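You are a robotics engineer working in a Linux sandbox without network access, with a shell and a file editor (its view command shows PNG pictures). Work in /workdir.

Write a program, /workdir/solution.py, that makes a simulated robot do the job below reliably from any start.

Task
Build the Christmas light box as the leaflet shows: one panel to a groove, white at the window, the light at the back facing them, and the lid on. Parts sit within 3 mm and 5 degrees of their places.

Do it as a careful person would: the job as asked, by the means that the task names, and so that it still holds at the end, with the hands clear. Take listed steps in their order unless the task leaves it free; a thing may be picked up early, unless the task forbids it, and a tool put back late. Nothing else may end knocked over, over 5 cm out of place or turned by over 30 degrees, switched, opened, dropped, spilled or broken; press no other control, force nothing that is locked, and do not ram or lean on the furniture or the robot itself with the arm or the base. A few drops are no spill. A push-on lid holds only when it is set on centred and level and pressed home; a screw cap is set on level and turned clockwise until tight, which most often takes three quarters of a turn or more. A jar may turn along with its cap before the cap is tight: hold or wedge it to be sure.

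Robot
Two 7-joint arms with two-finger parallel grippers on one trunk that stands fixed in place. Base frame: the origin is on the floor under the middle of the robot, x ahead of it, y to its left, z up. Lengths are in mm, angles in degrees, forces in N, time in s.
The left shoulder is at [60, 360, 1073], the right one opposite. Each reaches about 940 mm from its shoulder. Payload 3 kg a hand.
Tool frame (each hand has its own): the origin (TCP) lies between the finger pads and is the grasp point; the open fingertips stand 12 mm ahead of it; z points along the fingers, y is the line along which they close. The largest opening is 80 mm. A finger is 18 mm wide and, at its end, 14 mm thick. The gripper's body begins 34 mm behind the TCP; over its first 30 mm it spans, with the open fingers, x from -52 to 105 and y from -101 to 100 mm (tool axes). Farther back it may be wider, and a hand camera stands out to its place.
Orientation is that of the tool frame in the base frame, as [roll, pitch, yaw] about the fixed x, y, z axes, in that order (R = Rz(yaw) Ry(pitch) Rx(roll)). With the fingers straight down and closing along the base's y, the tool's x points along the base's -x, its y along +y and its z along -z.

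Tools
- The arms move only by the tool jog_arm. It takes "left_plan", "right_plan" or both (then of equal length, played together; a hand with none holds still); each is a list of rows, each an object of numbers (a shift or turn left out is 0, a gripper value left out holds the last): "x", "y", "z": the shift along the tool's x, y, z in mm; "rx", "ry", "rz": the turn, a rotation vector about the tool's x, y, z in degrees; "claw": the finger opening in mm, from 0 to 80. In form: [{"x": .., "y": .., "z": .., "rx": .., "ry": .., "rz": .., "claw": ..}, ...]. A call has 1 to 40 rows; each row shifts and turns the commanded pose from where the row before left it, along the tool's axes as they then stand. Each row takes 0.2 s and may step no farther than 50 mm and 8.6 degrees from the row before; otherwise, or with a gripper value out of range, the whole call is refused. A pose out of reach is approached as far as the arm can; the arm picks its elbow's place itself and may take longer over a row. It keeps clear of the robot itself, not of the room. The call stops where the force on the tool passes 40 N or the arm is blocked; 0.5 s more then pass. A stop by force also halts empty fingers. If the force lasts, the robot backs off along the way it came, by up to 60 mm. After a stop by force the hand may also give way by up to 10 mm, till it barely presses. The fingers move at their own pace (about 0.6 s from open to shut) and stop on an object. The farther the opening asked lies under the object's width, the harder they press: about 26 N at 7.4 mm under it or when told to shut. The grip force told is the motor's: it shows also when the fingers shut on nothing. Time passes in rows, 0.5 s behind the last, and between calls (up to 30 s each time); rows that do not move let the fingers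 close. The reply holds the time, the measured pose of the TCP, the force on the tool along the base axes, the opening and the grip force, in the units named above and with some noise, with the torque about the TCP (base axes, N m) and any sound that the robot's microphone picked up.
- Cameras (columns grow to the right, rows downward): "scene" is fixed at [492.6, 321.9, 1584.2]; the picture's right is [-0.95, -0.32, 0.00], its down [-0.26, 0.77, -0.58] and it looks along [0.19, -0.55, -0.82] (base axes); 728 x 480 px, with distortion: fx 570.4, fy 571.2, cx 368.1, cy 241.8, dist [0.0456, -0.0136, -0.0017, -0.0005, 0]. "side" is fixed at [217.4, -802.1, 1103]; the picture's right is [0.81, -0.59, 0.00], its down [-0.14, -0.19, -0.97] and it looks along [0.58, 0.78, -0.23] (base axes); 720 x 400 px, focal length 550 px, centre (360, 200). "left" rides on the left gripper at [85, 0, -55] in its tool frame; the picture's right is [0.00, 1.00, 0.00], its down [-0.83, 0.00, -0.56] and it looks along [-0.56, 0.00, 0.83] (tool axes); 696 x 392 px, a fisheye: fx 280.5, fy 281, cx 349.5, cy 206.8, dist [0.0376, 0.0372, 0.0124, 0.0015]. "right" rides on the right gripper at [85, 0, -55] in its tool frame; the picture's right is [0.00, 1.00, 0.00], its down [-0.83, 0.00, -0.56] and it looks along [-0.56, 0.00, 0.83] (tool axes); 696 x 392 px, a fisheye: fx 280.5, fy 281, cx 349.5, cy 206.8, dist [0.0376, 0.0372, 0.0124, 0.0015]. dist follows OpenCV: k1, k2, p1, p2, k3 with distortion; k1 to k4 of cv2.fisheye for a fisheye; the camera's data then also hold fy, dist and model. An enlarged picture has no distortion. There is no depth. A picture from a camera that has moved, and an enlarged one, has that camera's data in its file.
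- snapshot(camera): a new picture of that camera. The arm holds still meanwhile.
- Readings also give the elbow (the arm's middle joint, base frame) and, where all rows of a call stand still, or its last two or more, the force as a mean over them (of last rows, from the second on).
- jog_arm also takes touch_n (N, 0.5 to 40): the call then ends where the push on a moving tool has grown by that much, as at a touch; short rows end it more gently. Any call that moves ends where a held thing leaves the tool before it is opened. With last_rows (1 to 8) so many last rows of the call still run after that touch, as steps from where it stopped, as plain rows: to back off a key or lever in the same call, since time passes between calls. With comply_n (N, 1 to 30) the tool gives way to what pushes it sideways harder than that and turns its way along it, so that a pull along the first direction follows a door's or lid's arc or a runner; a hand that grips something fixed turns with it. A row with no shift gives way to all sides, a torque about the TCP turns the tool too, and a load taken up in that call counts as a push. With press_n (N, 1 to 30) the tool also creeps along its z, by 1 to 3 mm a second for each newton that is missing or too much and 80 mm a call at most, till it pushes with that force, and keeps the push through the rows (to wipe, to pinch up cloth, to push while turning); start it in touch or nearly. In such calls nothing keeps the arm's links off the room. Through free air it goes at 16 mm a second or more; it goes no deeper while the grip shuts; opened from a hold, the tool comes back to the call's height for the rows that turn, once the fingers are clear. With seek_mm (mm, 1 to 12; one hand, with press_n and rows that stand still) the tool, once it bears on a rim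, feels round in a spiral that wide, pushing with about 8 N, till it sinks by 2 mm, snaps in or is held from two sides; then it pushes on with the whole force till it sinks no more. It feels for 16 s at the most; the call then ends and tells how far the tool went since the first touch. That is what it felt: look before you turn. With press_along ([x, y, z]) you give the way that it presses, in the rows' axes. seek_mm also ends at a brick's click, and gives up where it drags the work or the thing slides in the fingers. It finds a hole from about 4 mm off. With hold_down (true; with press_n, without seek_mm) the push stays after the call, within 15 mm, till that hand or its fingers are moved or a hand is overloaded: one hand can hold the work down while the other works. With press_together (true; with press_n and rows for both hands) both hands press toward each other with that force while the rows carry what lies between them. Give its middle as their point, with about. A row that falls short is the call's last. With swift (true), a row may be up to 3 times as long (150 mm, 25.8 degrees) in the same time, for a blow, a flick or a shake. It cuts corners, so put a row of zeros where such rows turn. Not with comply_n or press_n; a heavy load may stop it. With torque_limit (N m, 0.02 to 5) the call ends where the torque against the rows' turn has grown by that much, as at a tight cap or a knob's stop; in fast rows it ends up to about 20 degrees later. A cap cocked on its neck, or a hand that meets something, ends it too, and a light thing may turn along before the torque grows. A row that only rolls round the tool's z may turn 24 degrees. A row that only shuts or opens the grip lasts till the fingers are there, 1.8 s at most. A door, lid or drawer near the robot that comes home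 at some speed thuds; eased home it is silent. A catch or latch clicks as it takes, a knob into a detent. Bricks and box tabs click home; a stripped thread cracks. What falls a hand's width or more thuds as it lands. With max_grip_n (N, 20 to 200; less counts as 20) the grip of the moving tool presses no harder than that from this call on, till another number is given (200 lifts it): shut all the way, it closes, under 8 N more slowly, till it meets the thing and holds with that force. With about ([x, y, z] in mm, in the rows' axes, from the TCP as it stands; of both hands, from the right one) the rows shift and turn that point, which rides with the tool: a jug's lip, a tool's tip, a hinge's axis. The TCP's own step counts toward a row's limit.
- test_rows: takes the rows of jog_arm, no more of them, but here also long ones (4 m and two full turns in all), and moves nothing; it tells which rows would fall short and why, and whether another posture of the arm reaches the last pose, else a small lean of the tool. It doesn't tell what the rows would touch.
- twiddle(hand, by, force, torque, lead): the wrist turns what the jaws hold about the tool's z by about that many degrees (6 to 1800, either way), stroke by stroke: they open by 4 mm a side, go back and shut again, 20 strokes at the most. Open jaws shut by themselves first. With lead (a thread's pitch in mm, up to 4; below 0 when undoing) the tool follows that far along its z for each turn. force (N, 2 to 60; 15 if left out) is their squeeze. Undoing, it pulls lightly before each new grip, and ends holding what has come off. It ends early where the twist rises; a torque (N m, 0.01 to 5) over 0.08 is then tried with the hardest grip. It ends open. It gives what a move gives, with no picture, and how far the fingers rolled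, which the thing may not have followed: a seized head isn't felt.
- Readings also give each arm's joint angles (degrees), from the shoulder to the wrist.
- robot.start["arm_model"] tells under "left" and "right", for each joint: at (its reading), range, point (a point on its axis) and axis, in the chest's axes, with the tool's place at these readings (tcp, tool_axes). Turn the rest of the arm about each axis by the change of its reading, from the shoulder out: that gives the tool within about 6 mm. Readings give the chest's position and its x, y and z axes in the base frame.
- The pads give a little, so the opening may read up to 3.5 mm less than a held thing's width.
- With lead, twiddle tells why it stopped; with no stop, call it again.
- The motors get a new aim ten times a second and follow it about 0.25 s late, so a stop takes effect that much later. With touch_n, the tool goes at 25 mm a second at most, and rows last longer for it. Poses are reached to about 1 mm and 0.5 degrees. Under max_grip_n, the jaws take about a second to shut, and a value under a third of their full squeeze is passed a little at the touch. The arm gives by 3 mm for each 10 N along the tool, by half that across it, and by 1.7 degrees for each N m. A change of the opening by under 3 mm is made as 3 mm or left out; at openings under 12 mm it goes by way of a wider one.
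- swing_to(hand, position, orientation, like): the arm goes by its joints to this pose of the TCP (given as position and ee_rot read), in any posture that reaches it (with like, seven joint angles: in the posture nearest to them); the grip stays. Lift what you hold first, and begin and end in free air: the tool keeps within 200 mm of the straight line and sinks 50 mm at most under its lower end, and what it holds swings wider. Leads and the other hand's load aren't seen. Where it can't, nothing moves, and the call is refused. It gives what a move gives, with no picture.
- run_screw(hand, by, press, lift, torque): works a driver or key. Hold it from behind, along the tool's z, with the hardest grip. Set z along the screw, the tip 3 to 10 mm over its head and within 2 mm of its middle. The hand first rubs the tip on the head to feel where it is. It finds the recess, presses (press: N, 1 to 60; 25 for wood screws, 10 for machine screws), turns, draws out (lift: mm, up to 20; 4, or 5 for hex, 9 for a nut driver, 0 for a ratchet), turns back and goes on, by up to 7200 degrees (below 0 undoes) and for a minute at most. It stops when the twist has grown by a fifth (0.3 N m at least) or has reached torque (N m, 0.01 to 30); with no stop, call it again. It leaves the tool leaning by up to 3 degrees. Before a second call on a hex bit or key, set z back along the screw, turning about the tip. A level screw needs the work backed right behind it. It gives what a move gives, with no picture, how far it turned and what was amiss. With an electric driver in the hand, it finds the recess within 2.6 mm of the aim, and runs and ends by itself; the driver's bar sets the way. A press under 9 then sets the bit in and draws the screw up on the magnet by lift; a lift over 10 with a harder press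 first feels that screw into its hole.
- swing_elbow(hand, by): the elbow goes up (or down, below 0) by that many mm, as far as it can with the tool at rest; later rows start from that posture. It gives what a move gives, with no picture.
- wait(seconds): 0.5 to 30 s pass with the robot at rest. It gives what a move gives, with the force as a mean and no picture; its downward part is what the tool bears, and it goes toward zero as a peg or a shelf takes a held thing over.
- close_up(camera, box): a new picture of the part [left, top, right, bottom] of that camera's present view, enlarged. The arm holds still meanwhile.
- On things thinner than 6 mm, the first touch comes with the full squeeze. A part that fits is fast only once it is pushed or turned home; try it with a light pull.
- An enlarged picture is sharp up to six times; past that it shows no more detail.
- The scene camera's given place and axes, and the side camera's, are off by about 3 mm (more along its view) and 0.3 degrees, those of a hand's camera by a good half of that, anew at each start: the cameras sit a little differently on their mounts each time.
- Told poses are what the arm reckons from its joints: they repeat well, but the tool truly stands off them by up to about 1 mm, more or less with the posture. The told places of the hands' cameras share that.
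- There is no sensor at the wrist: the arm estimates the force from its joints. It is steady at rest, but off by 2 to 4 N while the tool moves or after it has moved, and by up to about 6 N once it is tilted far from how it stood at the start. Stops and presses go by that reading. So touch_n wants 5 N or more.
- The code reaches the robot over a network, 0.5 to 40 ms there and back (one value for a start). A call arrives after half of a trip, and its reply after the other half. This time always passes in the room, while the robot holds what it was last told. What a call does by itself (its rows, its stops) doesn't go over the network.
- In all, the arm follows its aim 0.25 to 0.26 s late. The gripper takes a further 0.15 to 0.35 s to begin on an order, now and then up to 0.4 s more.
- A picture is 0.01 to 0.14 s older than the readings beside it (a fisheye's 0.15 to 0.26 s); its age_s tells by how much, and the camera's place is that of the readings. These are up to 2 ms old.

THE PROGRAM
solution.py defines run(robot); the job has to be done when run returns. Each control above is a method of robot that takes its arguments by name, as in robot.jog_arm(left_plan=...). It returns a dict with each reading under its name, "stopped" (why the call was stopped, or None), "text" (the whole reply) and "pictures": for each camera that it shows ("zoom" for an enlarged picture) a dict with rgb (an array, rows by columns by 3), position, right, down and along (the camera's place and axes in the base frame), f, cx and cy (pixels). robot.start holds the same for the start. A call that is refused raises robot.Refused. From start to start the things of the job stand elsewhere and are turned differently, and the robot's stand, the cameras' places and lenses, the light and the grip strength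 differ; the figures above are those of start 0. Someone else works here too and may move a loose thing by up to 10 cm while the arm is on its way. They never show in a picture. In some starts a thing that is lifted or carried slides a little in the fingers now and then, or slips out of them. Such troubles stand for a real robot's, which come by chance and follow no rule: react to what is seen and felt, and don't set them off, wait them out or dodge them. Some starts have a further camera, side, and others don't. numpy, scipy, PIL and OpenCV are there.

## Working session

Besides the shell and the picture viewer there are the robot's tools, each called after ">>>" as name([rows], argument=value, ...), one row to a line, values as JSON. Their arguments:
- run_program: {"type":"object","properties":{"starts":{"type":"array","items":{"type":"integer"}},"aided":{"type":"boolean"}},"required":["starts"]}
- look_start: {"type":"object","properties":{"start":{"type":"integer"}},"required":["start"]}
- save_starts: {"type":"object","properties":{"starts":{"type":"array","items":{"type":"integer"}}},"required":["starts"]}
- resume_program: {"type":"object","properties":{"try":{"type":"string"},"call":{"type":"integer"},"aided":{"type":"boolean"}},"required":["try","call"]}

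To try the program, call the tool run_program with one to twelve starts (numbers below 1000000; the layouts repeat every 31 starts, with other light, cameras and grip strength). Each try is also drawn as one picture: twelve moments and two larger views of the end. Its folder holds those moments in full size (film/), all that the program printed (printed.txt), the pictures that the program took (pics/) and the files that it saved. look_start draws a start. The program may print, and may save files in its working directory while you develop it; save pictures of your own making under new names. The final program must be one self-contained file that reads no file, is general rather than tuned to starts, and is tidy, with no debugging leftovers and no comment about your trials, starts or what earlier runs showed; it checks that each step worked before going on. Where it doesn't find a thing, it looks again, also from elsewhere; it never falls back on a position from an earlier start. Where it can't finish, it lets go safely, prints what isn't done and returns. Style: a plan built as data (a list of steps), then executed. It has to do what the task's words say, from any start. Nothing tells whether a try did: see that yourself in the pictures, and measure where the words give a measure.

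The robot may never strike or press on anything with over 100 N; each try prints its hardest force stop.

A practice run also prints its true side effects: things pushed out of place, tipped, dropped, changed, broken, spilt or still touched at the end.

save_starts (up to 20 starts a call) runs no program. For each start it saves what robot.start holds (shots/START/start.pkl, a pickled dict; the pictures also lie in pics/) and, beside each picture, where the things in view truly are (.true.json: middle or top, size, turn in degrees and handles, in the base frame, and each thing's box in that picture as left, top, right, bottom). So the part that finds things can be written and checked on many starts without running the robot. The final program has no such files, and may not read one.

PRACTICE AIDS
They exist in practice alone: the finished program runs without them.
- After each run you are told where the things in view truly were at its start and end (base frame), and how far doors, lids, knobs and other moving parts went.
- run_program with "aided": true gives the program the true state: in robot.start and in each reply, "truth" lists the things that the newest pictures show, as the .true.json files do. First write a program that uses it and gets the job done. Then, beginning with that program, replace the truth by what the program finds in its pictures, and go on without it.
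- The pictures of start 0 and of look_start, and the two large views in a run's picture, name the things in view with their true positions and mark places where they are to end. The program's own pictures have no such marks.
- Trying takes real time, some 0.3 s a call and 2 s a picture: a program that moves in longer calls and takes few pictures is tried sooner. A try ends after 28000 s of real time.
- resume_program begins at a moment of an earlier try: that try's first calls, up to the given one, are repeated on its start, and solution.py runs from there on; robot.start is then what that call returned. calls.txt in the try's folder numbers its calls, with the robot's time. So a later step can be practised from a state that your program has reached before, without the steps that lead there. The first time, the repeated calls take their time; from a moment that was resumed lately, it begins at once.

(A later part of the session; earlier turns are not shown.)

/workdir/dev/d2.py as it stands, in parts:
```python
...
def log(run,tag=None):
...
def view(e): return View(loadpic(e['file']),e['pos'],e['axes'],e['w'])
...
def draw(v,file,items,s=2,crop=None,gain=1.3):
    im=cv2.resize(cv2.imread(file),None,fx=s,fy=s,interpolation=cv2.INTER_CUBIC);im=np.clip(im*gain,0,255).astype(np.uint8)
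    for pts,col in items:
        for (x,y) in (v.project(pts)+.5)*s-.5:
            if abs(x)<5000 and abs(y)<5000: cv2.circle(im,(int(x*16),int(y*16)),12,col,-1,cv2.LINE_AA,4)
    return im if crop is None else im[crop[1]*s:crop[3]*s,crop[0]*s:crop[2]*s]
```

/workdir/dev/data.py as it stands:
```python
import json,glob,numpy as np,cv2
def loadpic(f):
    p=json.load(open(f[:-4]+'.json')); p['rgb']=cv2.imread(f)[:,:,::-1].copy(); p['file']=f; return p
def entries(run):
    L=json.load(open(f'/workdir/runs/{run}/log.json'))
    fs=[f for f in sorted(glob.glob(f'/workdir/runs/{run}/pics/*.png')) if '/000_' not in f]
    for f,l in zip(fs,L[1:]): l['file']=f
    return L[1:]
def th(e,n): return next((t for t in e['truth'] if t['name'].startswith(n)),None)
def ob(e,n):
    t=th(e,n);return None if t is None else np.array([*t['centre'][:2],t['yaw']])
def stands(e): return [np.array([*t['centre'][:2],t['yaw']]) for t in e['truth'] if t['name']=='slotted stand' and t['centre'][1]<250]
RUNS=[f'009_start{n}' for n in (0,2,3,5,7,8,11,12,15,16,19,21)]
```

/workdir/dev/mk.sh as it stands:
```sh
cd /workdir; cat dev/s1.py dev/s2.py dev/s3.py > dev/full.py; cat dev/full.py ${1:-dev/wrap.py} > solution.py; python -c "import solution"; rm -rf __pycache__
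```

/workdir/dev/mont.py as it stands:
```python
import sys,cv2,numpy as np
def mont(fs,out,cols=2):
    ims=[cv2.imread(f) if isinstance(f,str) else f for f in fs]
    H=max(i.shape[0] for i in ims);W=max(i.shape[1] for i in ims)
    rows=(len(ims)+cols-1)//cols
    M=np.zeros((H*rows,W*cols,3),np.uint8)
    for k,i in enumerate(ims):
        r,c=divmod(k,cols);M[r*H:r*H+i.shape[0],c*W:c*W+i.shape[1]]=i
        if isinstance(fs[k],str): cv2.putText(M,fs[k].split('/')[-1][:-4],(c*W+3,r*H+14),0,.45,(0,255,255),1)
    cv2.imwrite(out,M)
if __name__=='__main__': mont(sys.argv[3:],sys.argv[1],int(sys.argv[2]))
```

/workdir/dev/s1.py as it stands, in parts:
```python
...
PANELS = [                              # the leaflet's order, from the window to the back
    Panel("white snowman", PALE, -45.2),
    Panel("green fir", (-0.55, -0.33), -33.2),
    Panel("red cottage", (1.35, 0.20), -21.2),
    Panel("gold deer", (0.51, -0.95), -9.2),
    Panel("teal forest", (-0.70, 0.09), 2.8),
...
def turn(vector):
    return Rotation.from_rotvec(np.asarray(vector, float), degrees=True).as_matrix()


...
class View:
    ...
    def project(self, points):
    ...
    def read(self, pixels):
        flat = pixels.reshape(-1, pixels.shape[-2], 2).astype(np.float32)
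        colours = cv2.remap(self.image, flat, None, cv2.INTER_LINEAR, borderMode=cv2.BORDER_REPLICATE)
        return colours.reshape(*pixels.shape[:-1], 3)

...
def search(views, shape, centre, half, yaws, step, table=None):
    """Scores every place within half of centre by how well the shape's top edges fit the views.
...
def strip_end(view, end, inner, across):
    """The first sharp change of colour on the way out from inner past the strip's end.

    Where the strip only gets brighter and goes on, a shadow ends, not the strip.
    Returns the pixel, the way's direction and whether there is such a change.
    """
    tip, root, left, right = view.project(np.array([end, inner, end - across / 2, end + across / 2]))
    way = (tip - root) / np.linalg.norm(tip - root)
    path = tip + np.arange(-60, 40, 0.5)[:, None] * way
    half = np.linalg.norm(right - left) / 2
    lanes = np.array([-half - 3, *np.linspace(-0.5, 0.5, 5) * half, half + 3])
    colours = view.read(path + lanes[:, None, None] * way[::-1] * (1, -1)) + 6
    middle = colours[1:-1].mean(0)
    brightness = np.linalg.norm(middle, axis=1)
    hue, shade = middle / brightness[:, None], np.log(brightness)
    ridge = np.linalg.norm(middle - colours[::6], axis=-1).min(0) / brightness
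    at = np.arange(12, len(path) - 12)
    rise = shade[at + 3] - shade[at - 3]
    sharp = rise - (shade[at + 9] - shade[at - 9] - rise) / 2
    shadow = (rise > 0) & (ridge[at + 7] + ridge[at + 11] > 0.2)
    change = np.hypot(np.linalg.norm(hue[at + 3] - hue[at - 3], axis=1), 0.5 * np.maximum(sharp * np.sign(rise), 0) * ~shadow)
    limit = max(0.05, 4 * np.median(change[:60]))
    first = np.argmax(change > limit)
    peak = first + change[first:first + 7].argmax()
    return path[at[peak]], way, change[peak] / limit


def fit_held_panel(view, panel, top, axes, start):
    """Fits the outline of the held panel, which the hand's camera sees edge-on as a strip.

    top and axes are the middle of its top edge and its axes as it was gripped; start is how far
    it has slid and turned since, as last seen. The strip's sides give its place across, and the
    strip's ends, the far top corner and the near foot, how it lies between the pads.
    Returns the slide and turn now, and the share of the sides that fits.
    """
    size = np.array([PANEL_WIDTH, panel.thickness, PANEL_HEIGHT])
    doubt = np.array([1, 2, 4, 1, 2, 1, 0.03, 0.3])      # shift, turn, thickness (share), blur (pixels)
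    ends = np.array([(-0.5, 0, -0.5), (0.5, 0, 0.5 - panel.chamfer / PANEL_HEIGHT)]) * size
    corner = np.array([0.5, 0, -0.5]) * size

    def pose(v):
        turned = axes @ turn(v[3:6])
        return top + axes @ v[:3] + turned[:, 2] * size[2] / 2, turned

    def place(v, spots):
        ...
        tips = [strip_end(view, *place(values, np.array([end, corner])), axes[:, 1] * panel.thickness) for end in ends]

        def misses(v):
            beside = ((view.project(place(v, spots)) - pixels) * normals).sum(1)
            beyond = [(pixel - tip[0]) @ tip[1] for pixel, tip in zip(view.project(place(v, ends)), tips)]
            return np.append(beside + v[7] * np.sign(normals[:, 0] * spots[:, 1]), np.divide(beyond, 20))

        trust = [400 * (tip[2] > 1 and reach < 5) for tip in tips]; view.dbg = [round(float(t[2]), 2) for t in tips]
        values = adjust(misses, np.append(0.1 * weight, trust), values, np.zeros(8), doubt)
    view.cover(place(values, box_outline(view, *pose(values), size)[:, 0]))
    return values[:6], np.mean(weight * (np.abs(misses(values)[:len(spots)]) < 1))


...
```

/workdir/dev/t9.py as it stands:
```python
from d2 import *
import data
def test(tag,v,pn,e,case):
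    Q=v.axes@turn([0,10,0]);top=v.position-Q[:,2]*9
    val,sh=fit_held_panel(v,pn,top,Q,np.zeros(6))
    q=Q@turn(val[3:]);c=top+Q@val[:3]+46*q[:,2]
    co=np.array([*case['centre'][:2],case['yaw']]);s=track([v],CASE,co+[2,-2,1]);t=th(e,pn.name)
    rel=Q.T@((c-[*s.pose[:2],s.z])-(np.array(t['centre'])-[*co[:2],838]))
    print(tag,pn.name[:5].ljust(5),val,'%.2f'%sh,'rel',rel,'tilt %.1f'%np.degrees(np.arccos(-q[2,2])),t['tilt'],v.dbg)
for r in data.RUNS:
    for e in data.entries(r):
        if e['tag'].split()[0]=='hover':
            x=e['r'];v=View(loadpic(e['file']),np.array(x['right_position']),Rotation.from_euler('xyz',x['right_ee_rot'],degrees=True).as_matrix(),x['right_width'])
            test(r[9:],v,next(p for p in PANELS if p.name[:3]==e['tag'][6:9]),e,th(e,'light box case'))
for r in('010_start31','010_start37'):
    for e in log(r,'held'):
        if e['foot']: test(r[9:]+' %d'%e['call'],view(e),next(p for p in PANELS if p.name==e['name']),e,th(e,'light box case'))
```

```bash
cd /workdir/dev; python - <<'E'
s=open('s1.py').read()
a=s.index('    at = np.arange(12, len(path) - 12)');b=s.index('def fit_held_panel')
s=s[:a]+'''    at = np.arange(9, len(path) - 15)
    rise = shade[at + 3] - shade[at - 3]
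    shadow = (rise > 0) * np.clip((ridge[at + 7] + ridge[at + 11] + ridge[at + 15]) / 0.3, 0, 1)
    sharp = np.maximum(np.sign(rise) * (1.5 * rise - (shade[at + 9] - shade[at - 9]) / 2), 0)
    tint = np.maximum(np.linalg.norm(hue[at + 3] - hue[at - 3], axis=1) - 0.15 * rise * shadow, 0)
    change = np.hypot(tint, 0.5 * sharp * (1 - shadow))
    change /= max(0.05, 4 * np.median(change[:60])) * (1 + (offsets[at] / 35) ** 2)
    first = np.argmax(change > 1)
    peak = first + change[first:first + 7].argmax()
    return path[at[peak]], way, change[peak]


'''+s[b:]
s=s.replace("    path = tip + np.arange(-60, 40, 0.5)[:, None] * way\n","    offsets = np.arange(-60, 40, 0.5)\n    path = tip + offsets[:, None] * way\n")
open('s1.py','w').write(s)
E
sh mk.sh; cd /workdir/dev; python t9.py > /tmp/o.txt; python - <<'E'
import re,numpy as np
for l in open('/tmp/o.txt'):
    g=re.findall(r'\[([^\]]*)\]',l);rel=np.array(g[1].split(),float);t=re.search(r'tilt (\S+) (\S+)',l)
    d=[float(x) for x in g[2].split(',')]
    if ('light' not in l and (np.abs(rel).max()>1.3 or abs(float(t[1])-float(t[2]))>.9)) or min(d)<1.8 or 'light' in l: print(l,end='')
E
```

```text
2 gold  [-0.5  2.3  2.   0.1  0.2 -0.1] 0.91 rel [0.  0.1 0. ] tilt 3.7 4 [1.64, 1.99]
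3 light [ 1.3 -1.1 -1.3  0.   0.1 -0. ] 0.99 rel [  -7.9  -45.2 -108.2] tilt 3.9 0 [1.95, 1.17]
7 light [-0.1 -0.8 -0.5 -0.3 -0.4  0.2] 0.97 rel [  -9.1  -44.6 -108.7] tilt 4.3 0 [1.98, 1.89]
8 green [-0.1  1.6 -2.3 -0.1 -0.1  0.1] 0.84 rel [-1.5  0.7  0.9] tilt 4.0 4 [4.15, 3.72]
8 red c [ 1.6  1.7 -2.7 -0.1 -0.   0.1] 0.86 rel [-1.8 -0.  -0.1] tilt 3.9 4 [3.58, 4.83]
11 light [ 3.2 -1.5 -2.3  0.   0.3  0.2] 0.95 rel [  -5.8  -41.9 -110. ] tilt 3.8 0 [3.68, 2.49]
12 green [ 1.  -0.7 -1.2  0.   0.2 -0. ] 0.94 rel [-1.9 -0.   0.3] tilt 4.0 4 [1.88, 3.62]
12 light [ 2.7 -0.9 -1.6  0.1  0.3  0.1] 0.97 rel [  -6.3  -43.4 -109.7] tilt 3.7 0 [1.67, 1.57]
15 green [ 1.3  0.8  0.  -0.3  0.4 -0. ] 0.95 rel [-1.9  0.  -0.7] tilt 3.5 4 [2.4, 8.35]
15 red c [ 1.2  0.5 -0.1 -0.4  0.1 -0.1] 1.00 rel [-1.4 -0.5 -0.5] tilt 3.6 4 [6.07, 3.94]
15 white [ 0.6  0.4  0.3 -0.3  0.3 -0.1] 1.00 rel [ 0.2  0.2 -0.4] tilt 3.7 4 [1.62, 3.71]
21 light [-1.3 -0.1 -0.9 -0.1  0.5 -0.1] 0.97 rel [  -7.7  -43.4 -108. ] tilt 3.9 0 [3.83, 3.22]
37 72 white [-0.3 -1.9 -2.1 -0.3 -3.5  0.2] 0.95 rel [-0.3 -0.6  0. ] tilt 4.1 4 [1.68, 2.26]
37 86 green [-1.1 -2.3  1.1 -0.4 -2.3  0. ] 0.92 rel [-2.7 -0.4  2.3] tilt 6.6 4 [1.93, 1.39]
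37 88 green [ 0.3 -2.  -1.1 -0.3 -1.2  0.1] 0.91 rel [-0.5 -0.3  0.2] tilt 4.4 3 [3.13, 3.93]
37 104 red c [ 0.1 -2.  -0.  -0.3 -1.3  0.1] 0.88 rel [0.1 0.1 0.6] tilt 5.5 4 [7.36, 3.61]
37 133 red c [-1.8 -2.1 -0.3 -0.3 -0.8  0.2] 0.97 rel [-0.  -0.3  1.1] tilt 4.9 4 [7.06, 3.85]
37 135 red c [-0.7 -2.   0.5 -0.5 -1.8  0. ] 0.93 rel [ 0.2 -0.5  1.8] tilt 5.8 4 [6.39, 4.01]
37 139 red c [-0.1 -2.1  0.6 -0.4 -2.   0.1] 0.89 rel [0.8 0.4 2.1] tilt 5.9 4 [6.0, 5.41]
37 141 red c [-1.  -2.1  0.8 -0.4 -1.6  0.1] 0.94 rel [0.1 0.1 1.7] tilt 3.6 2 [4.81, 3.65]
37 173 teal  [-0.8 -2.2 -0.9 -0.3 -1.1  0.1] 0.99 rel [-0.9 -0.4  0.8] tilt 5.1 4 [5.78, 5.75]
37 223 light [ 0.7 -1.9 -2.5 -0.2 -0.2  0.1] 0.88 rel [  -6.4  -44.6 -117. ] tilt 4.6 0 [1.34, 4.25]
37 225 light [-0.5 -1.9 -1.4 -0.2  0.2  0.2] 0.86 rel [  -5.8  -44.4 -107.2] tilt 4.2 0 [1.36, 4.11]
```

```bash
cd /workdir/dev; cat > t12.py <<'E'
from d2 import *
ims=[]
for e in log('010_start37','held'):
    if e['call'] in (86,102,104,106,135,139,141,173,191):
        v=view(e);pn=next(p for p in PANELS if p.name==e['name'])
        Q=v.axes@turn([0,10,0]);top=v.position-Q[:,2]*9
        val,sh=fit_held_panel(v,pn,top,Q,np.zeros(6))
        q=Q@turn(val[3:]);c=top+Q@val[:3]+46*q[:,2]
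        ends=c+np.array([(-62,0,-46),(62,0,42),(62,0,-46)])@q.T;P=v.project(ends);print(e['call'],P.ravel())
        col=[]
        for x,y in P.astype(int): col.append(draw(v,e['file'],[(ends,(0,255,0))],6,(x-16,y-22,x+16,y+22)))
        ims.append(np.vstack(col))
mont(ims,'/workdir/w/a.png',9)
E
python t12.py
```

```text
86 [346.4 623.2 347.8 180.2 338.3 361.3]
102 [346.5 622.6 348.1 172.7 340.2 382.5]
104 [346.6 623.4 348.1 173.1 339.  369. ]
106 [346.6 622.7 348.  173.3 340.1 382.4]
135 [346.5 623.8 348.  176.9 338.8 365.7]
139 [346.5 623.8 348.1 176.7 338.6 361.4]
141 [346.3 622.5 348.2 177.7 339.  367.9]
173 [346.4 625.6 348.  176.3 339.4 378.1]
191 [346.6 623.6 348.  171.  339.9 377.3]
```

View /workdir/w/a.png

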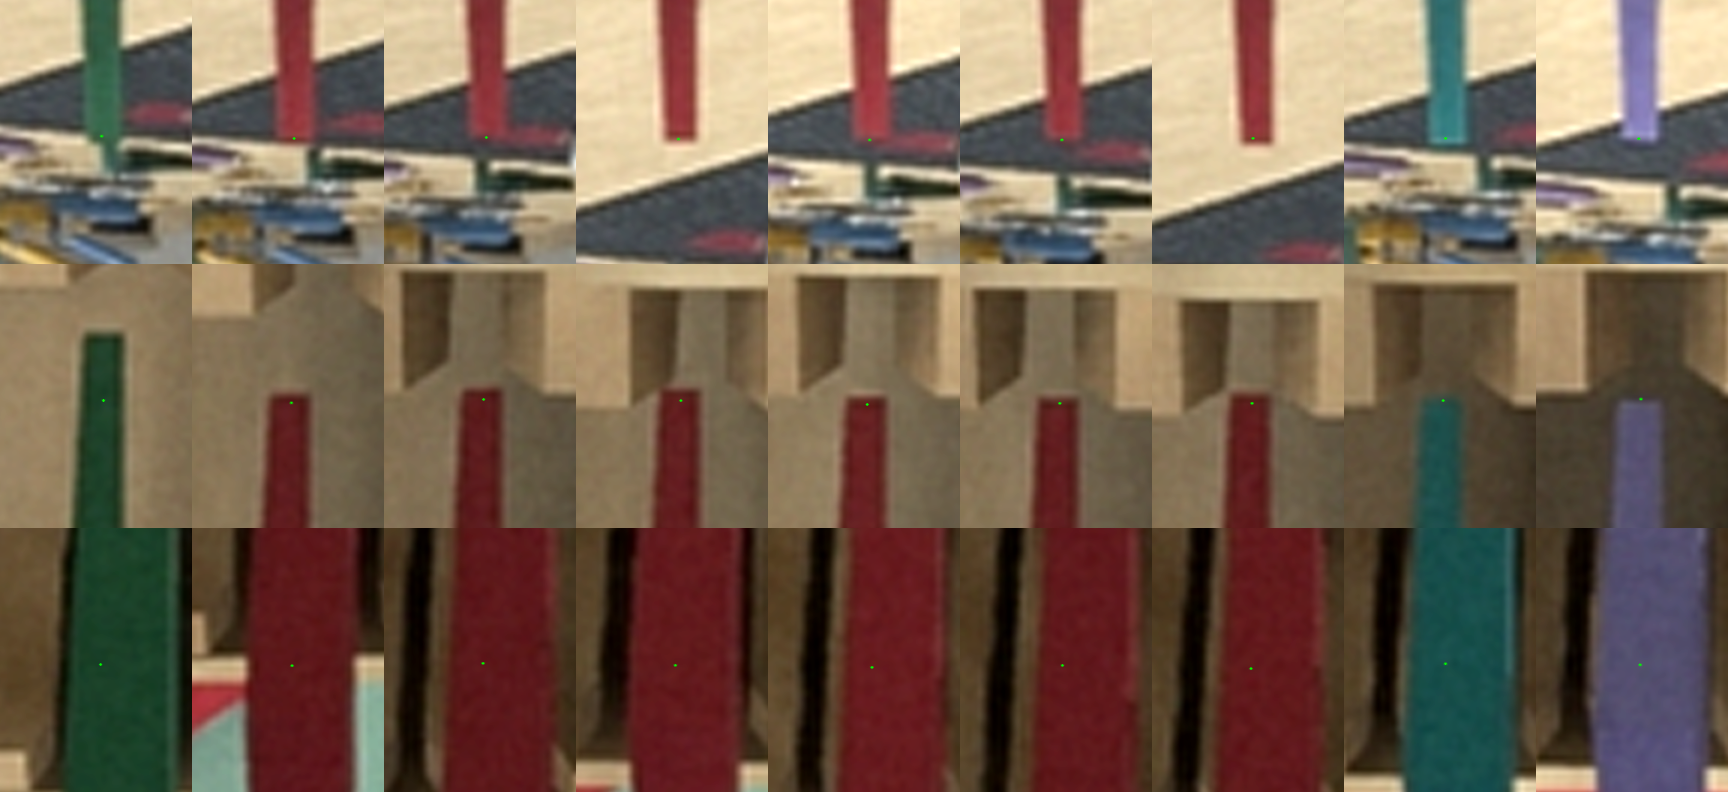

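```bash
cd /workdir/dev; cat > t13.py <<'E'
import re,numpy as np,sys
R=[]
for l in open('/tmp/o.txt'):
    g=re.findall(r'\[([^\]]*)\]',l);rel=np.array(g[1].split(),float);t=re.search(r'tilt (\S+) (\S+)',l)
    if 'light' in l: continue
    dt=float(t[1])-float(t[2]); foot=rel[0]-46*np.radians(dt)*-1
    R.append([*rel,dt,rel[0]+46*np.radians(dt),rel[0]-46*np.radians(dt)])
    if len(sys.argv)>1 and (np.abs(rel).max()>1.5 or abs(dt)>1): print(l,end='')
R=np.array(R);np.set_printoptions(precision=2,suppress=True);print('mean',R.mean(0),'sd',R.std(0),'max',np.abs(R).max(0))
E
python t13.py; cp s1.py /tmp/s1_keep.py
for w in 0.03 0.01; do sed "s/np.append(0.1 \* weight, trust)/np.append($w * weight, trust)/" /tmp/s1_keep.py > s1.py; sh mk.sh; cd /workdir/dev; python t9.py > /tmp/o.txt; python t13.py 1; done; cp /tmp/s1_keep.py s1.py
```

```text
mean [-0.34 -0.03  0.15  0.18 -0.2  -0.48] sd [0.69 0.45 0.75 0.68 0.87 0.89] max [2.7  1.2  2.3  2.6  2.33 4.79]
0 white [ 1.3 -1.2 -4.  -0.   1.7 -0.3] 0.82 rel [-0.3 -0.3 -2.4] tilt 2.5 4 [6.05, 5.07]
0 gold  [ 1.4 -1.  -2.6  0.1  1.5 -0.2] 0.91 rel [ 0.  -0.3 -1.4] tilt 2.7 4 [4.04, 2.53]
0 green [-0.3 -1.3  7.2  0.   1.3  0. ] 0.72 rel [-3.3  0.4  9.1] tilt 2.9 4 [1.03, 4.9]
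8 green [-0.2  1.6 -2.3 -0.1 -0.2  0.1] 0.84 rel [-1.6  0.7  1. ] tilt 4.1 4 [4.01, 3.62]
8 teal  [-1.4  2.  -1.1  0.  -0.5  0.1] 0.74 rel [-1.2  1.4  3.1] tilt 4.2 4 [1.15, 5.21]
8 red c [ 1.3  1.7 -3.  -0.1  0.2  0.1] 0.85 rel [-1.9 -0.1 -0.4] tilt 3.7 4 [3.63, 4.8]
12 green [ 0.7 -0.7 -1.5  0.   0.4 -0. ] 0.94 rel [-1.9 -0.   0.1] tilt 3.8 4 [1.91, 3.58]
15 green [ 0.9  0.8 -0.4 -0.3  0.9 -0. ] 0.96 rel [-2.   0.  -1.1] tilt 3.1 4 [2.34, 8.57]
15 red c [ 0.8  0.5 -0.5 -0.4  0.5 -0.1] 1.00 rel [-1.6 -0.5 -0.9] tilt 3.2 4 [6.05, 3.68]
31 94 white [ 1.1 -1.5 -1.3 -0.1  1.1 -0.1] 0.83 rel [-0.2  0.3 -0.4] tilt 5.9 7 [6.61, 4.47]
31 96 white [ 1.3 -1.2 -1.3 -0.1  1.3 -0.1] 0.84 rel [-1.  -0.2 -0.4] tilt 5.8 7 [6.71, 3.8]
37 86 green [-1.1 -2.4  1.9 -0.4 -2.6  0. ] 0.89 rel [-3.  -0.5  3.1] tilt 6.9 4 [2.03, 1.28]
37 88 green [ 0.  -2.  -1.4 -0.2 -1.   0.1] 0.92 rel [-0.5 -0.3 -0. ] tilt 4.2 3 [3.16, 3.81]
37 133 red c [-0.9 -2.1  0.5 -0.3 -1.7  0.2] 0.87 rel [ 0.1 -0.3  1.9] tilt 5.8 4 [7.07, 3.78]
37 135 red c [-0.6 -2.   0.5 -0.4 -1.9  0. ] 0.92 rel [ 0.2 -0.5  1.8] tilt 5.9 4 [6.57, 3.66]
37 139 red c [-0.4 -2.1  0.4 -0.3 -1.7  0.1] 0.84 rel [0.8 0.4 1.9] tilt 5.6 4 [6.01, 5.78]
37 141 red c [-0.8 -2.   0.8 -0.4 -1.8  0.1] 0.93 rel [0.2 0.  1.8] tilt 3.8 2 [4.6, 3.94]
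37 173 teal  [-0.6 -2.2 -0.9 -0.3 -1.3  0.1] 0.99 rel [-0.9 -0.5  0.8] tilt 5.3 4 [5.41, 5.76]
mean [-0.43 -0.03  0.24  0.07 -0.37 -0.48] sd [0.82 0.46 1.55 0.89 1.15 1.03] max [3.3  1.4  9.1  2.9  4.18 5.33]
0 white [ 1.  -1.2 -4.4 -0.   2.1 -0.3] 0.80 rel [-0.3 -0.3 -2.9] tilt 2.1 4 [5.77, 5.1]
0 gold  [ 0.8 -1.  -3.   0.   2.  -0.2] 0.85 rel [-0.1 -0.3 -1.8] tilt 2.2 4 [3.96, 2.61]
0 green [ 1.  -1.  -3.6  0.1  2.3 -0.1] 0.77 rel [-1.2  0.6 -1.7] tilt 1.9 4 [2.68, 4.95]
3 green [ 0.6 -0.8 -2.  -0.   1.2 -0.2] 0.85 rel [-0.9  0.1 -0.6] tilt 2.7 4 [2.69, 5.13]
3 teal  [ 0.7 -0.8 -1.7  0.   1.3 -0.1] 0.97 rel [-0.9  0.4 -0.8] tilt 2.9 4 [3.89, 5.81]
8 teal  [-0.6  2.  -0.2 -0.  -1.4  0. ] 0.60 rel [-1.   1.3  4. ] tilt 5.1 4 [1.17, 5.21]
8 red c [ 0.9  1.6 -3.4 -0.2  0.7  0.1] 0.77 rel [-1.9 -0.1 -0.8] tilt 3.2 4 [3.67, 4.82]
12 green [ 0.4 -0.7 -1.6  0.   0.7 -0. ] 0.94 rel [-2. -0. -0.] tilt 3.5 4 [1.85, 3.5]
12 teal  [ 0.9 -1.  -3.4  0.   1.4 -0. ] 0.96 rel [-0.6  0.1 -1. ] tilt 2.8 4 [3.61, 5.57]
15 green [ 0.6  0.8 -0.6 -0.3  1.2 -0. ] 0.95 rel [-2.   0.  -1.3] tilt 2.7 4 [2.21, 8.21]
15 red c [ 0.5  0.5 -0.8 -0.3  0.8 -0. ] 0.99 rel [-1.6 -0.6 -1.2] tilt 2.9 4 [6.13, 3.61]
31 33 white [ 0.5 -1.4 -1.6 -0.1  0.8 -0.1] 0.83 rel [ 0.1  0.3 -1.1] tilt 3.9 5 [5.3, 5.26]
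31 52 white [ 0.7 -1.2 -1.8 -0.   1.4 -0. ] 0.76 rel [-0.3  0.5 -1.3] tilt 4.8 6 [5.64, 3.76]
31 73 white [ 0.7 -1.1 -1.4 -0.   1.5 -0.1] 0.84 rel [ 0.1 -0.6 -1.6] tilt 5.1 6 [5.53, 4.24]
31 94 white [ 0.7 -1.5 -1.7 -0.   1.5 -0.1] 0.77 rel [-0.4  0.3 -0.8] tilt 5.5 7 [6.4, 4.5]
31 96 white [ 0.8 -1.2 -1.8 -0.   1.7 -0.1] 0.74 rel [-1.1 -0.1 -0.9] tilt 5.3 7 [6.53, 3.94]
37 86 green [-0.9 -2.3  2.  -0.4 -2.7 -0. ] 0.87 rel [-2.8 -0.5  3.2] tilt 7.0 4 [1.94, 1.31]
37 88 green [-0.1 -1.9 -1.5 -0.2 -0.9  0.1] 0.84 rel [-0.6 -0.3 -0.1] tilt 4.1 3 [3.21, 3.98]
37 102 red c [-0.4 -1.5 -0.5 -0.2 -0.9  0.2] 1.00 rel [ 0.  -0.6  0.3] tilt 5.1 4 [4.05, 3.87]
37 106 red c [-0.5 -2.1  0.1 -0.3 -1.   0.1] 0.99 rel [-0.6 -0.6  1.5] tilt 3.3 2 [3.47, 3.54]
37 133 red c [-0.7 -2.1  0.9 -0.3 -2.   0.2] 0.80 rel [ 0.1 -0.3  2.3] tilt 6.1 4 [6.92, 3.67]
37 135 red c [-0.6 -1.9  0.7 -0.4 -2.   0. ] 0.91 rel [ 0.1 -0.5  2. ] tilt 6.0 4 [6.39, 3.11]
37 137 red c [-0.6 -2.2  0.3 -0.3 -1.7  0.2] 0.93 rel [ 0.3 -0.6  1.3] tilt 4.3 3 [7.11, 4.36]
37 139 red c [-0.4 -2.   0.2 -0.3 -1.6  0.1] 0.81 rel [0.8 0.4 1.8] tilt 5.5 4 [5.9, 5.41]
37 141 red c [-0.8 -2.   1.4 -0.3 -2.   0.1] 0.91 rel [0.1 0.  2.3] tilt 4.1 2 [2.88, 3.26]
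37 173 teal  [-0.5 -2.1 -0.8 -0.3 -1.4  0.1] 0.99 rel [-0.8 -0.4  0.9] tilt 5.4 4 [5.57, 5.77]
37 209 blue  [-0.4 -2.  -0.7 -0.3 -1.   0.1] 0.96 rel [0.  0.3 0.9] tilt 5.2 4 [4.6, 5.19]
mean [-0.41 -0.02  0.   -0.01 -0.41 -0.4 ] sd [0.72 0.45 1.25 1.12 1.23 1.06] max [2.8  1.3  4.   3.   3.04 5.21]
```

```bash
cd /workdir/dev; for w in 0.1 0.25; do for sx in 1 2; do sed "s/np.append(0.1 \* weight, trust)/np.append($w * weight, trust)/; s/doubt = np.array(\[1, 2, 4,/doubt = np.array([$sx, 2, 4,/; s/limit0/limit0/" /tmp/s1_keep.py > s1.py; sh mk.sh; cd /workdir/dev; python t9.py > /tmp/o.txt; echo $w $sx; python t13.py; done; done; cp /tmp/s1_keep.py s1.py; python t13.py 1
```

```text
0.1 1
mean [-0.34 -0.03  0.15  0.18 -0.2  -0.48] sd [0.69 0.45 0.75 0.68 0.87 0.89] max [2.7  1.2  2.3  2.6  2.33 4.79]
0.1 2
mean [-0.34 -0.03  0.22  0.19 -0.18 -0.5 ] sd [0.72 0.45 0.8  0.62 0.88 0.87] max [3.   1.2  3.2  2.2  2.52 4.77]
0.25 1
mean [-0.39 -0.03  0.45  0.2  -0.23 -0.54] sd [0.93 0.45 1.78 0.89 1.37 0.94] max [ 5.2   1.2  13.    3.9   8.33  4.79]
0.25 2
mean [-0.28 -0.03  0.24  0.26 -0.07 -0.49] sd [0.69 0.45 0.7  0.7  0.86 0.91] max [3.   1.2  2.6  2.4  2.43 4.85]
0 white [ 4.3 -1.4 -1.5 -0.2 -1.2 -0.2] 0.91 rel [ 0.4 -0.4  0.1] tilt 5.3 4 [5.97, 5.23]
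8 red c [ 1.7  1.7 -2.6 -0.1 -0.1  0.1] 0.86 rel [-1.7 -0.  -0. ] tilt 4.0 4 [3.49, 4.84]
15 green [ 1.6  0.8  0.3 -0.3  0.1 -0. ] 0.96 rel [-1.8  0.  -0.3] tilt 3.8 4 [2.08, 8.53]
37 86 green [-1.6 -2.4  1.4 -0.5 -2.   0. ] 0.91 rel [-3.  -0.4  2.6] tilt 6.3 4 [2.19, 1.34]
37 88 green [ 0.4 -2.1 -0.9 -0.3 -1.4  0. ] 0.89 rel [-0.5 -0.3  0.4] tilt 4.6 3 [3.07, 3.75]
37 104 red c [ 1.1 -2.1  0.5 -0.4 -1.8  0.1] 0.89 rel [0.6 0.1 1.1] tilt 6.1 4 [7.0, 5.69]
37 108 red c [ 1.1 -2.2  0.7 -0.5 -2.2  0.1] 0.87 rel [-0.4  0.   1.3] tilt 6.4 4 [7.23, 4.12]
37 135 red c [-0.9 -2.   0.4 -0.5 -1.7  0. ] 0.95 rel [ 0.1 -0.4  1.7] tilt 5.7 4 [6.33, 4.07]
37 139 red c [-0.1 -2.1  0.7 -0.5 -2.   0.1] 0.89 rel [0.9 0.4 2.2] tilt 5.9 4 [6.01, 6.13]
37 141 red c [-1.4 -2.   0.6 -0.4 -1.3  0.1] 0.95 rel [0.  0.1 1.5] tilt 3.3 2 [4.76, 3.97]
mean [-0.28 -0.03  0.24  0.26 -0.07 -0.49] sd [0.69 0.45 0.7  0.7  0.86 0.91] max [3.   1.2  2.6  2.4  2.43 4.85]
```

```bash
cd /workdir/dev; sed -i 's/doubt = np.array(\[1, 2, 4,/doubt = np.array([1.5, 2, 4,/' s1.py; sed "s/^    first = np.argmax(change > 1)/    view.P = (offsets[at], change, tint, sharp, shadow, middle[at]); first = np.argmax(change > 1)/" -i s1.py; sh mk.sh; cd /workdir/dev; python - <<'E'
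from d2 import *
np.set_printoptions(precision=2)
for e in log('010_start37','held'):
    if e['call'] in (86,):
        v=view(e);pn=next(p for p in PANELS if p.name==e['name'])
        Q=v.axes@turn([0,10,0]);top=v.position-Q[:,2]*9
        val,sh=fit_held_panel(v,pn,top,Q,np.zeros(6))
        print(np.column_stack(v.P)[80:150:2])
E
sed -i 's/view.P = (offsets\[at\], change, tint, sharp, shadow, middle\[at\]); //' s1.py
```

```text
[[-15.5    0.14   0.01   0.     0.    28.93  54.48  35.72]
 [-14.5    0.06   0.     0.05   1.    29.28  54.88  36.19]
 [-13.5    0.05   0.     0.04   1.    29.56  55.19  36.67]
 [-12.5    0.06   0.     0.     1.    29.68  55.51  36.95]
 [-11.5    0.31   0.     0.03   0.    29.53  55.55  36.98]
 [-10.5    0.21   0.01   0.02   0.    29.13  55.02  36.55]
 [ -9.5    0.21   0.01   0.01   1.    29.32  54.73  36.56]
 [ -8.5    0.15   0.01   0.02   1.    30.07  55.25  37.37]
 [ -7.5    0.03   0.     0.     1.    30.47  55.52  37.72]
 [ -6.5    0.1    0.01   0.     1.    30.07  55.22  37.27]
 [ -5.5    0.05   0.     0.02   1.    30.02  55.35  37.21]
 [ -4.5    0.06   0.     0.07   1.    30.59  56.29  37.7 ]
 [ -3.5    0.22   0.01   0.07   1.    31.38  57.23  38.18]
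 [ -2.5    0.26   0.01   0.     0.    32.26  57.45  38.56]
 [ -1.5    0.8    0.     0.08   0.    32.04  56.54  38.37]
 [ -0.5    1.31   0.01   0.13   0.    30.84  55.1   37.25]
 [  0.5    0.93   0.02   0.09   0.    29.88  53.94  35.63]
 [  1.5    0.19   0.01   0.01   1.    29.39  53.34  34.84]
 [  2.5    0.39   0.02   0.11   1.    30.4   54.05  35.71]
 [  3.5    0.44   0.02   0.11   1.    32.21  55.25  37.46]
 [  4.5    0.31   0.02   0.05   1.    33.84  56.28  38.75]
 [  5.5    0.23   0.01   0.     1.    34.41  56.6   38.61]
 [  6.5    2.58   0.01   0.27   0.    34.12  56.27  37.88]
 [  7.5    4.05   0.03   0.42   0.    34.06  56.11  37.76]
 [  8.5    1.96   0.1    0.     0.33  34.77  55.78  37.21]
 [  9.5    3.89   0.19   0.22   0.15  38.69  55.4   36.68]
 [ 10.5    7.05   0.21   0.72   0.1   55.13  63.2   43.64]
 [ 11.5    6.71   0.15   0.76   0.11  88.26  85.5   64.08]
 [ 12.5    2.37   0.07   0.24   0.08 114.92 103.98  80.64]
 [ 13.5    0.65   0.04   0.     0.11 121.83 106.82  82.26]
 [ 14.5    3.51   0.02   0.41   0.   121.27 104.7   79.97]
 [ 15.5    2.06   0.     0.25   0.   119.32 102.72  78.23]
 [ 16.5    0.57   0.     0.07   0.   118.19 101.74  77.7 ]
 [ 17.5    0.06   0.     0.     0.   117.54 101.54  77.52]
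 [ 18.5    0.04   0.     0.     0.   116.55 101.07  76.91]]
```

```bash
cd /workdir/dev; python - <<'E'
s=open('s1.py').read()
s=s.replace("sharp = np.maximum(np.sign(rise) * (1.5 * rise - (shade[at + 9] - shade[at - 9]) / 2), 0)","sharp = np.clip(np.sign(rise) * (1.5 * rise - (shade[at + 9] - shade[at - 9]) / 2), 0, np.abs(rise))")
open('s1.py','w').write(s)
E
sh mk.sh; cd /workdir/dev; python t9.py > /tmp/o.txt; python t13.py 1; grep light /tmp/o.txt; awk -F'[' '{split($4,a,/[],]/); if (a[1]+0<2 || a[2]+0<2) print}' /tmp/o.txt
```

```text
8 red c [ 1.7  1.7 -2.7 -0.1 -0.1  0.1] 0.86 rel [-1.7 -0.  -0.1] tilt 4.0 4 [3.56, 4.84]
15 green [ 1.8  0.8 -0.1 -0.3  0.2 -0. ] 0.96 rel [-1.6  0.  -0.8] tilt 3.7 4 [5.64, 8.25]
37 86 green [ 0.7 -2.2 -0.7 -0.4 -1.   0.1] 0.92 rel [ 0.1 -0.3  0.5] tilt 5.3 4 [1.94, 8.52]
37 88 green [ 0.6 -2.  -1.3 -0.3 -1.1  0.1] 0.91 rel [-0.  -0.3  0. ] tilt 4.3 3 [2.9, 2.2]
37 104 red c [ 0.6 -2.  -0.1 -0.3 -1.3  0.1] 0.86 rel [0.6 0.1 0.5] tilt 5.5 4 [6.37, 5.76]
37 135 red c [-0.7 -2.   0.3 -0.4 -1.7  0. ] 0.94 rel [ 0.3 -0.5  1.6] tilt 5.7 4 [5.74, 4.62]
37 139 red c [-0.1 -2.1  0.5 -0.4 -1.9  0.1] 0.88 rel [0.9 0.4 2. ] tilt 5.8 4 [5.96, 5.87]
37 141 red c [-1.  -2.   0.5 -0.4 -1.3  0.1] 0.95 rel [0.4 0.1 1.4] tilt 3.3 2 [4.87, 5.17]
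mean [-0.16 -0.02  0.06  0.16 -0.04 -0.29] sd [0.56 0.45 0.61 0.55 0.82 0.58] max [1.7  1.2  2.   1.8  2.35 1.7 ]
3 light [ 1.3 -1.1 -1.3  0.   0.1 -0. ] 0.99 rel [  -7.9  -45.2 -108.2] tilt 3.8 0 [1.95, 1.17]
7 light [ 0.3 -0.8 -0.8 -0.3 -0.1  0.2] 0.97 rel [  -8.5  -44.6 -109. ] tilt 4.0 0 [1.9, 1.51]
11 light [ 3.2 -1.5 -2.3  0.   0.3  0.2] 0.94 rel [  -5.7  -41.9 -110. ] tilt 3.8 0 [3.76, 2.49]
12 light [ 1.4 -0.9 -0.6  0.2 -0.4  0.1] 0.97 rel [  -8.2  -43.5 -108.6] tilt 4.4 0 [1.77, 0.03]
21 light [-1.1 -0.1 -1.3 -0.1  0.3 -0.1] 0.97 rel [  -7.6  -43.3 -108.4] tilt 4.0 0 [1.88, 3.15]
37 223 light [ 0.8 -2.  -2.6 -0.2 -0.3  0.1] 0.85 rel [  -6.2  -44.6 -117. ] tilt 4.6 0 [1.34, 4.3]
37 225 light [-0.5 -1.8 -1.5 -0.2  0.2  0.2] 0.88 rel [  -5.8  -44.4 -107.3] tilt 4.2 0 [1.35, 3.98]
2 gold  [-0.5  2.3  2.   0.1  0.2 -0.1] 0.92 rel [0.1 0.1 0. ] tilt 3.7 4 [1.62, 2.0]
3 light [ 1.3 -1.1 -1.3  0.   0.1 -0. ] 0.99 rel [  -7.9  -45.2 -108.2] tilt 3.8 0 [1.95, 1.17]
7 light [ 0.3 -0.8 -0.8 -0.3 -0.1  0.2] 0.97 rel [  -8.5  -44.6 -109. ] tilt 4.0 0 [1.9, 1.51]
12 green [ 1.7 -0.7 -1.5 -0.   0.2  0. ] 0.94 rel [-1.1  0.   0.1] tilt 4.0 4 [1.88, 7.39]
12 light [ 1.4 -0.9 -0.6  0.2 -0.4  0.1] 0.97 rel [  -8.2  -43.5 -108.6] tilt 4.4 0 [1.77, 0.03]
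15 white [ 0.8  0.4  0.3 -0.3  0.2 -0.1] 1.00 rel [ 0.3  0.2 -0.4] tilt 3.8 4 [1.59, 3.66]
21 light [-1.1 -0.1 -1.3 -0.1  0.3 -0.1] 0.97 rel [  -7.6  -43.3 -108.4] tilt 4.0 0 [1.88, 3.15]
37 70 white [-0.3 -2.  -2.6 -0.3 -3.4  0.1] 0.95 rel [-0.3 -0.5 -0.1] tilt 7.4 8 [7.59, 1.98]
37 72 white [-0.3 -1.9 -2.2 -0.3 -3.5  0.2] 0.95 rel [-0.3 -0.6 -0.1] tilt 4.1 4 [1.69, 2.24]
37 86 green [ 0.7 -2.2 -0.7 -0.4 -1.   0.1] 0.92 rel [ 0.1 -0.3  0.5] tilt 5.3 4 [1.94, 8.52]
37 155 gold  [-0.4 -2.3 -1.1 -0.3 -0.3  0.1] 0.96 rel [-1.   0.1 -0.1] tilt 4.8 5 [1.99, 2.53]
37 223 light [ 0.8 -2.  -2.6 -0.2 -0.3  0.1] 0.85 rel [  -6.2  -44.6 -117. ] tilt 4.6 0 [1.34, 4.3]
37 225 light [-0.5 -1.8 -1.5 -0.2  0.2  0.2] 0.88 rel [  -5.8  -44.4 -107.3] tilt 4.2 0 [1.35, 3.98]
```

```bash
cd /workdir/dev; sed -i 's/change \/= max(0.05, 4/change \/= max(0.04, 4/' s1.py; sh mk.sh; cd /workdir/dev; python t9.py > /tmp/o.txt; python t13.py 1; grep light /tmp/o.txt; sed -n '/^def strip_end/,/^def fit_held_lid/p' s1.py
```

```text
8 red c [ 1.7  1.7 -2.7 -0.1 -0.1  0.1] 0.86 rel [-1.7 -0.  -0.1] tilt 4.0 4 [4.43, 6.05]
15 green [ 1.7  0.8 -0.  -0.3  0.2 -0. ] 0.96 rel [-1.7  0.  -0.7] tilt 3.8 4 [7.22, 10.16]
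37 86 green [-1.3 -2.3  1.  -0.4 -2.2  0. ] 0.91 rel [-2.8 -0.4  2.1] tilt 6.5 4 [2.41, 1.08]
37 88 green [ 0.6 -2.  -1.3 -0.3 -1.1  0.1] 0.91 rel [-0.  -0.3  0. ] tilt 4.3 3 [3.62, 2.2]
37 104 red c [ 0.6 -2.  -0.1 -0.3 -1.3  0.1] 0.86 rel [0.6 0.1 0.5] tilt 5.5 4 [7.96, 7.2]
37 135 red c [-0.8 -2.   0.5 -0.5 -1.6  0. ] 0.95 rel [ 0.2 -0.5  1.8] tilt 5.6 4 [6.95, 5.03]
37 139 red c [-0.1 -2.1  0.5 -0.4 -1.9  0.1] 0.88 rel [0.9 0.4 2. ] tilt 5.8 4 [7.45, 7.21]
37 141 red c [-1.  -2.   0.5 -0.4 -1.3  0.1] 0.95 rel [0.4 0.1 1.4] tilt 3.3 2 [6.08, 6.45]
37 207 blue  [-2.6 -2.   1.5 -0.4  0.5  0.3] 0.96 rel [-1.3  0.1  2.5] tilt 4.1 5 [1.22, 7.06]
mean [-0.25 -0.03  0.16  0.17 -0.11 -0.38] sd [0.67 0.45 0.73 0.62 0.85 0.83] max [2.8  1.2  2.5  2.5  2.35 4.81]
3 light [ 1.3 -1.1 -1.3  0.   0.1 -0. ] 0.99 rel [  -7.9  -45.2 -108.2] tilt 3.8 0 [2.43, 1.46]
7 light [ 0.3 -0.8 -0.8 -0.3 -0.1  0.2] 0.97 rel [  -8.5  -44.6 -109. ] tilt 4.0 0 [2.37, 1.89]
11 light [ 3.2 -1.5 -2.3  0.   0.3  0.2] 0.94 rel [  -5.7  -41.9 -110. ] tilt 3.8 0 [4.7, 3.12]
12 light [ 1.4 -0.9 -0.6  0.2 -0.4  0.1] 0.97 rel [  -8.2  -43.5 -108.6] tilt 4.4 0 [2.22, 0.03]
21 light [-1.1 -0.1 -1.3 -0.1  0.3 -0.1] 0.97 rel [  -7.6  -43.3 -108.4] tilt 4.0 0 [2.35, 3.93]
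37 223 light [-0.3 -2.1 -1.  -0.2  0.3  0.2] 0.87 rel [  -6.9  -44.7 -115.5] tilt 4.0 0 [1.09, 5.22]
37 225 light [-0.5 -1.8 -1.5 -0.2  0.2  0.2] 0.88 rel [  -5.8  -44.4 -107.3] tilt 4.2 0 [1.69, 4.98]
def strip_end(view, end, inner, across):
    """The first sharp change of colour on the way out from inner past the strip's end.

    Where the strip only gets brighter and goes on, a shadow ends, not the strip.
    Returns the pixel, the way's direction and whether there is such a change.
    """
    tip, root, left, right = view.project(np.array([end, inner, end - across / 2, end + across / 2]))
    way = (tip - root) / np.linalg.norm(tip - root)
    offsets = np.arange(-60, 40, 0.5)
    path = tip + offsets[:, None] * way
    half = np.linalg.norm(right - left) / 2
    lanes = np.array([-half - 3, *np.linspace(-0.5, 0.5, 5) * half, half + 3])
    colours = view.read(path + lanes[:, None, None] * way[::-1] * (1, -1)) + 6
    middle = colours[1:-1].mean(0)
    brightness = np.linalg.norm(middle, axis=1)
    hue, shade = middle / brightness[:, None], np.log(brightness)
    ridge = np.linalg.norm(middle - colours[::6], axis=-1).min(0) / brightness
    at = np.arange(9, len(path) - 15)
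    rise = shade[at + 3] - shade[at - 3]
    shadow = (rise > 0) * np.clip((ridge[at + 7] + ridge[at + 11] + ridge[at + 15]) / 0.3, 0, 1)
    sharp = np.clip(np.sign(rise) * (1.5 * rise - (shade[at + 9] - shade[at - 9]) / 2), 0, np.abs(rise))
    tint = np.maximum(np.linalg.norm(hue[at + 3] - hue[at - 3], axis=1) - 0.15 * rise * shadow, 0)
    change = np.hypot(tint, 0.5 * sharp * (1 - shadow))
    change /= max(0.04, 4 * np.median(change[:60])) * (1 + (offsets[at] / 35) ** 2)
    first = np.argmax(change > 1)
    peak = first + change[first:first + 7].argmax()
    return path[at[peak]], way, change[peak]


def fit_held_panel(view, panel, top, axes, start):
    """Fits the outline of the held panel, which the hand's camera sees edge-on as a strip.

    top and axes are the middle of its top edge and its axes as it was gripped; start is how far
    it has slid and turned since, as last seen. The strip's sides give its place across, and the
    strip's ends, the far top corner and the near foot, how it lies between the pads.
    Returns the slide and turn now, and the share of the sides that fits.
    """
    size = np.array([PANEL_WIDTH, panel.thickness, PANEL_HEIGHT])
    doubt = np.array([1.5, 2, 4, 1, 2, 1, 0.03, 0.3])      # shift, turn, thickness (share), blur (pixels)
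    ends = np.array([(-0.5, 0, -0.5), (0.5, 0, 0.5 - panel.chamfer / PANEL_HEIGHT)]) * size
    corner = np.array([0.5, 0, -0.5]) * size

    def pose(v):
        turned = axes @ turn(v[3:6])
        return top + axes @ v[:3] + turned[:, 2] * size[2] / 2, turned

    def place(v, spots):
        middle, turned = pose(v)
        return middle + spots * (1, 1 + v[6], 1) @ turned.T

    def sides(v):
        lines = box_outline(view, *pose(v), size)
        spots, directions = along_lines(lines[lines[:, 0, 1] == lines[:, 1, 1]], 0.25)
        rows = view.project(place(v, spots))[:, 1] // 2
        keep = (np.diff(rows, prepend=0) != 0) & (np.linalg.norm(spots[:, None] - ends, axis=2).min(1) > 12)
        return spots[keep], directions[keep]

    def contrast(v):
        pixels = view.project(place(v, sides(v)[0]))
        return np.minimum(np.linalg.norm(view.read(pixels + (1, 0)) - view.read(pixels - (1, 0)), axis=1), 25).mean()

    values = max((np.array([start[0], y, start[2] + z, lean, start[4], 0, 0, 0]) for y in np.arange(-3.6, 3.7, 0.2)
                  for z in (-3, 0, 3, 7) for lean in (-0.5, 0, 0.5)), key=contrast)
    values[2] = start[2]
    for reach in (5, 4, 3, 2, 2):
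        spots, directions = sides(values)
        pixels, normals, weight = nearest_edges(view, place(values, spots), directions @ pose(values)[1].T, reach)
        tips = [strip_end(view, *place(values, np.array([end, corner])), axes[:, 1] * panel.thickness) for end in ends]

        def misses(v):
            beside = ((view.project(place(v, spots)) - pixels) * normals).sum(1)
            beyond = [(pixel - tip[0]) @ tip[1] for pixel, tip in zip(view.project(place(v, ends)), tips)]
            return np.append(beside + v[7] * np.sign(normals[:, 0] * spots[:, 1]), np.divide(beyond, 20))

        trust = [400 * (tip[2] > 1 and reach < 5) for tip in tips]; view.dbg = [round(float(t[2]), 2) for t in tips]
        values = adjust(misses, np.append(0.1 * weight, trust), values, np.zeros(8), doubt)
    view.cover(place(values, box_outline(view, *pose(values), size)[:, 0]))
    return values[:6], np.mean(weight * (np.abs(misses(values)[:len(spots)]) < 1))


def fit_held_lid(view, pose, z, table):
```

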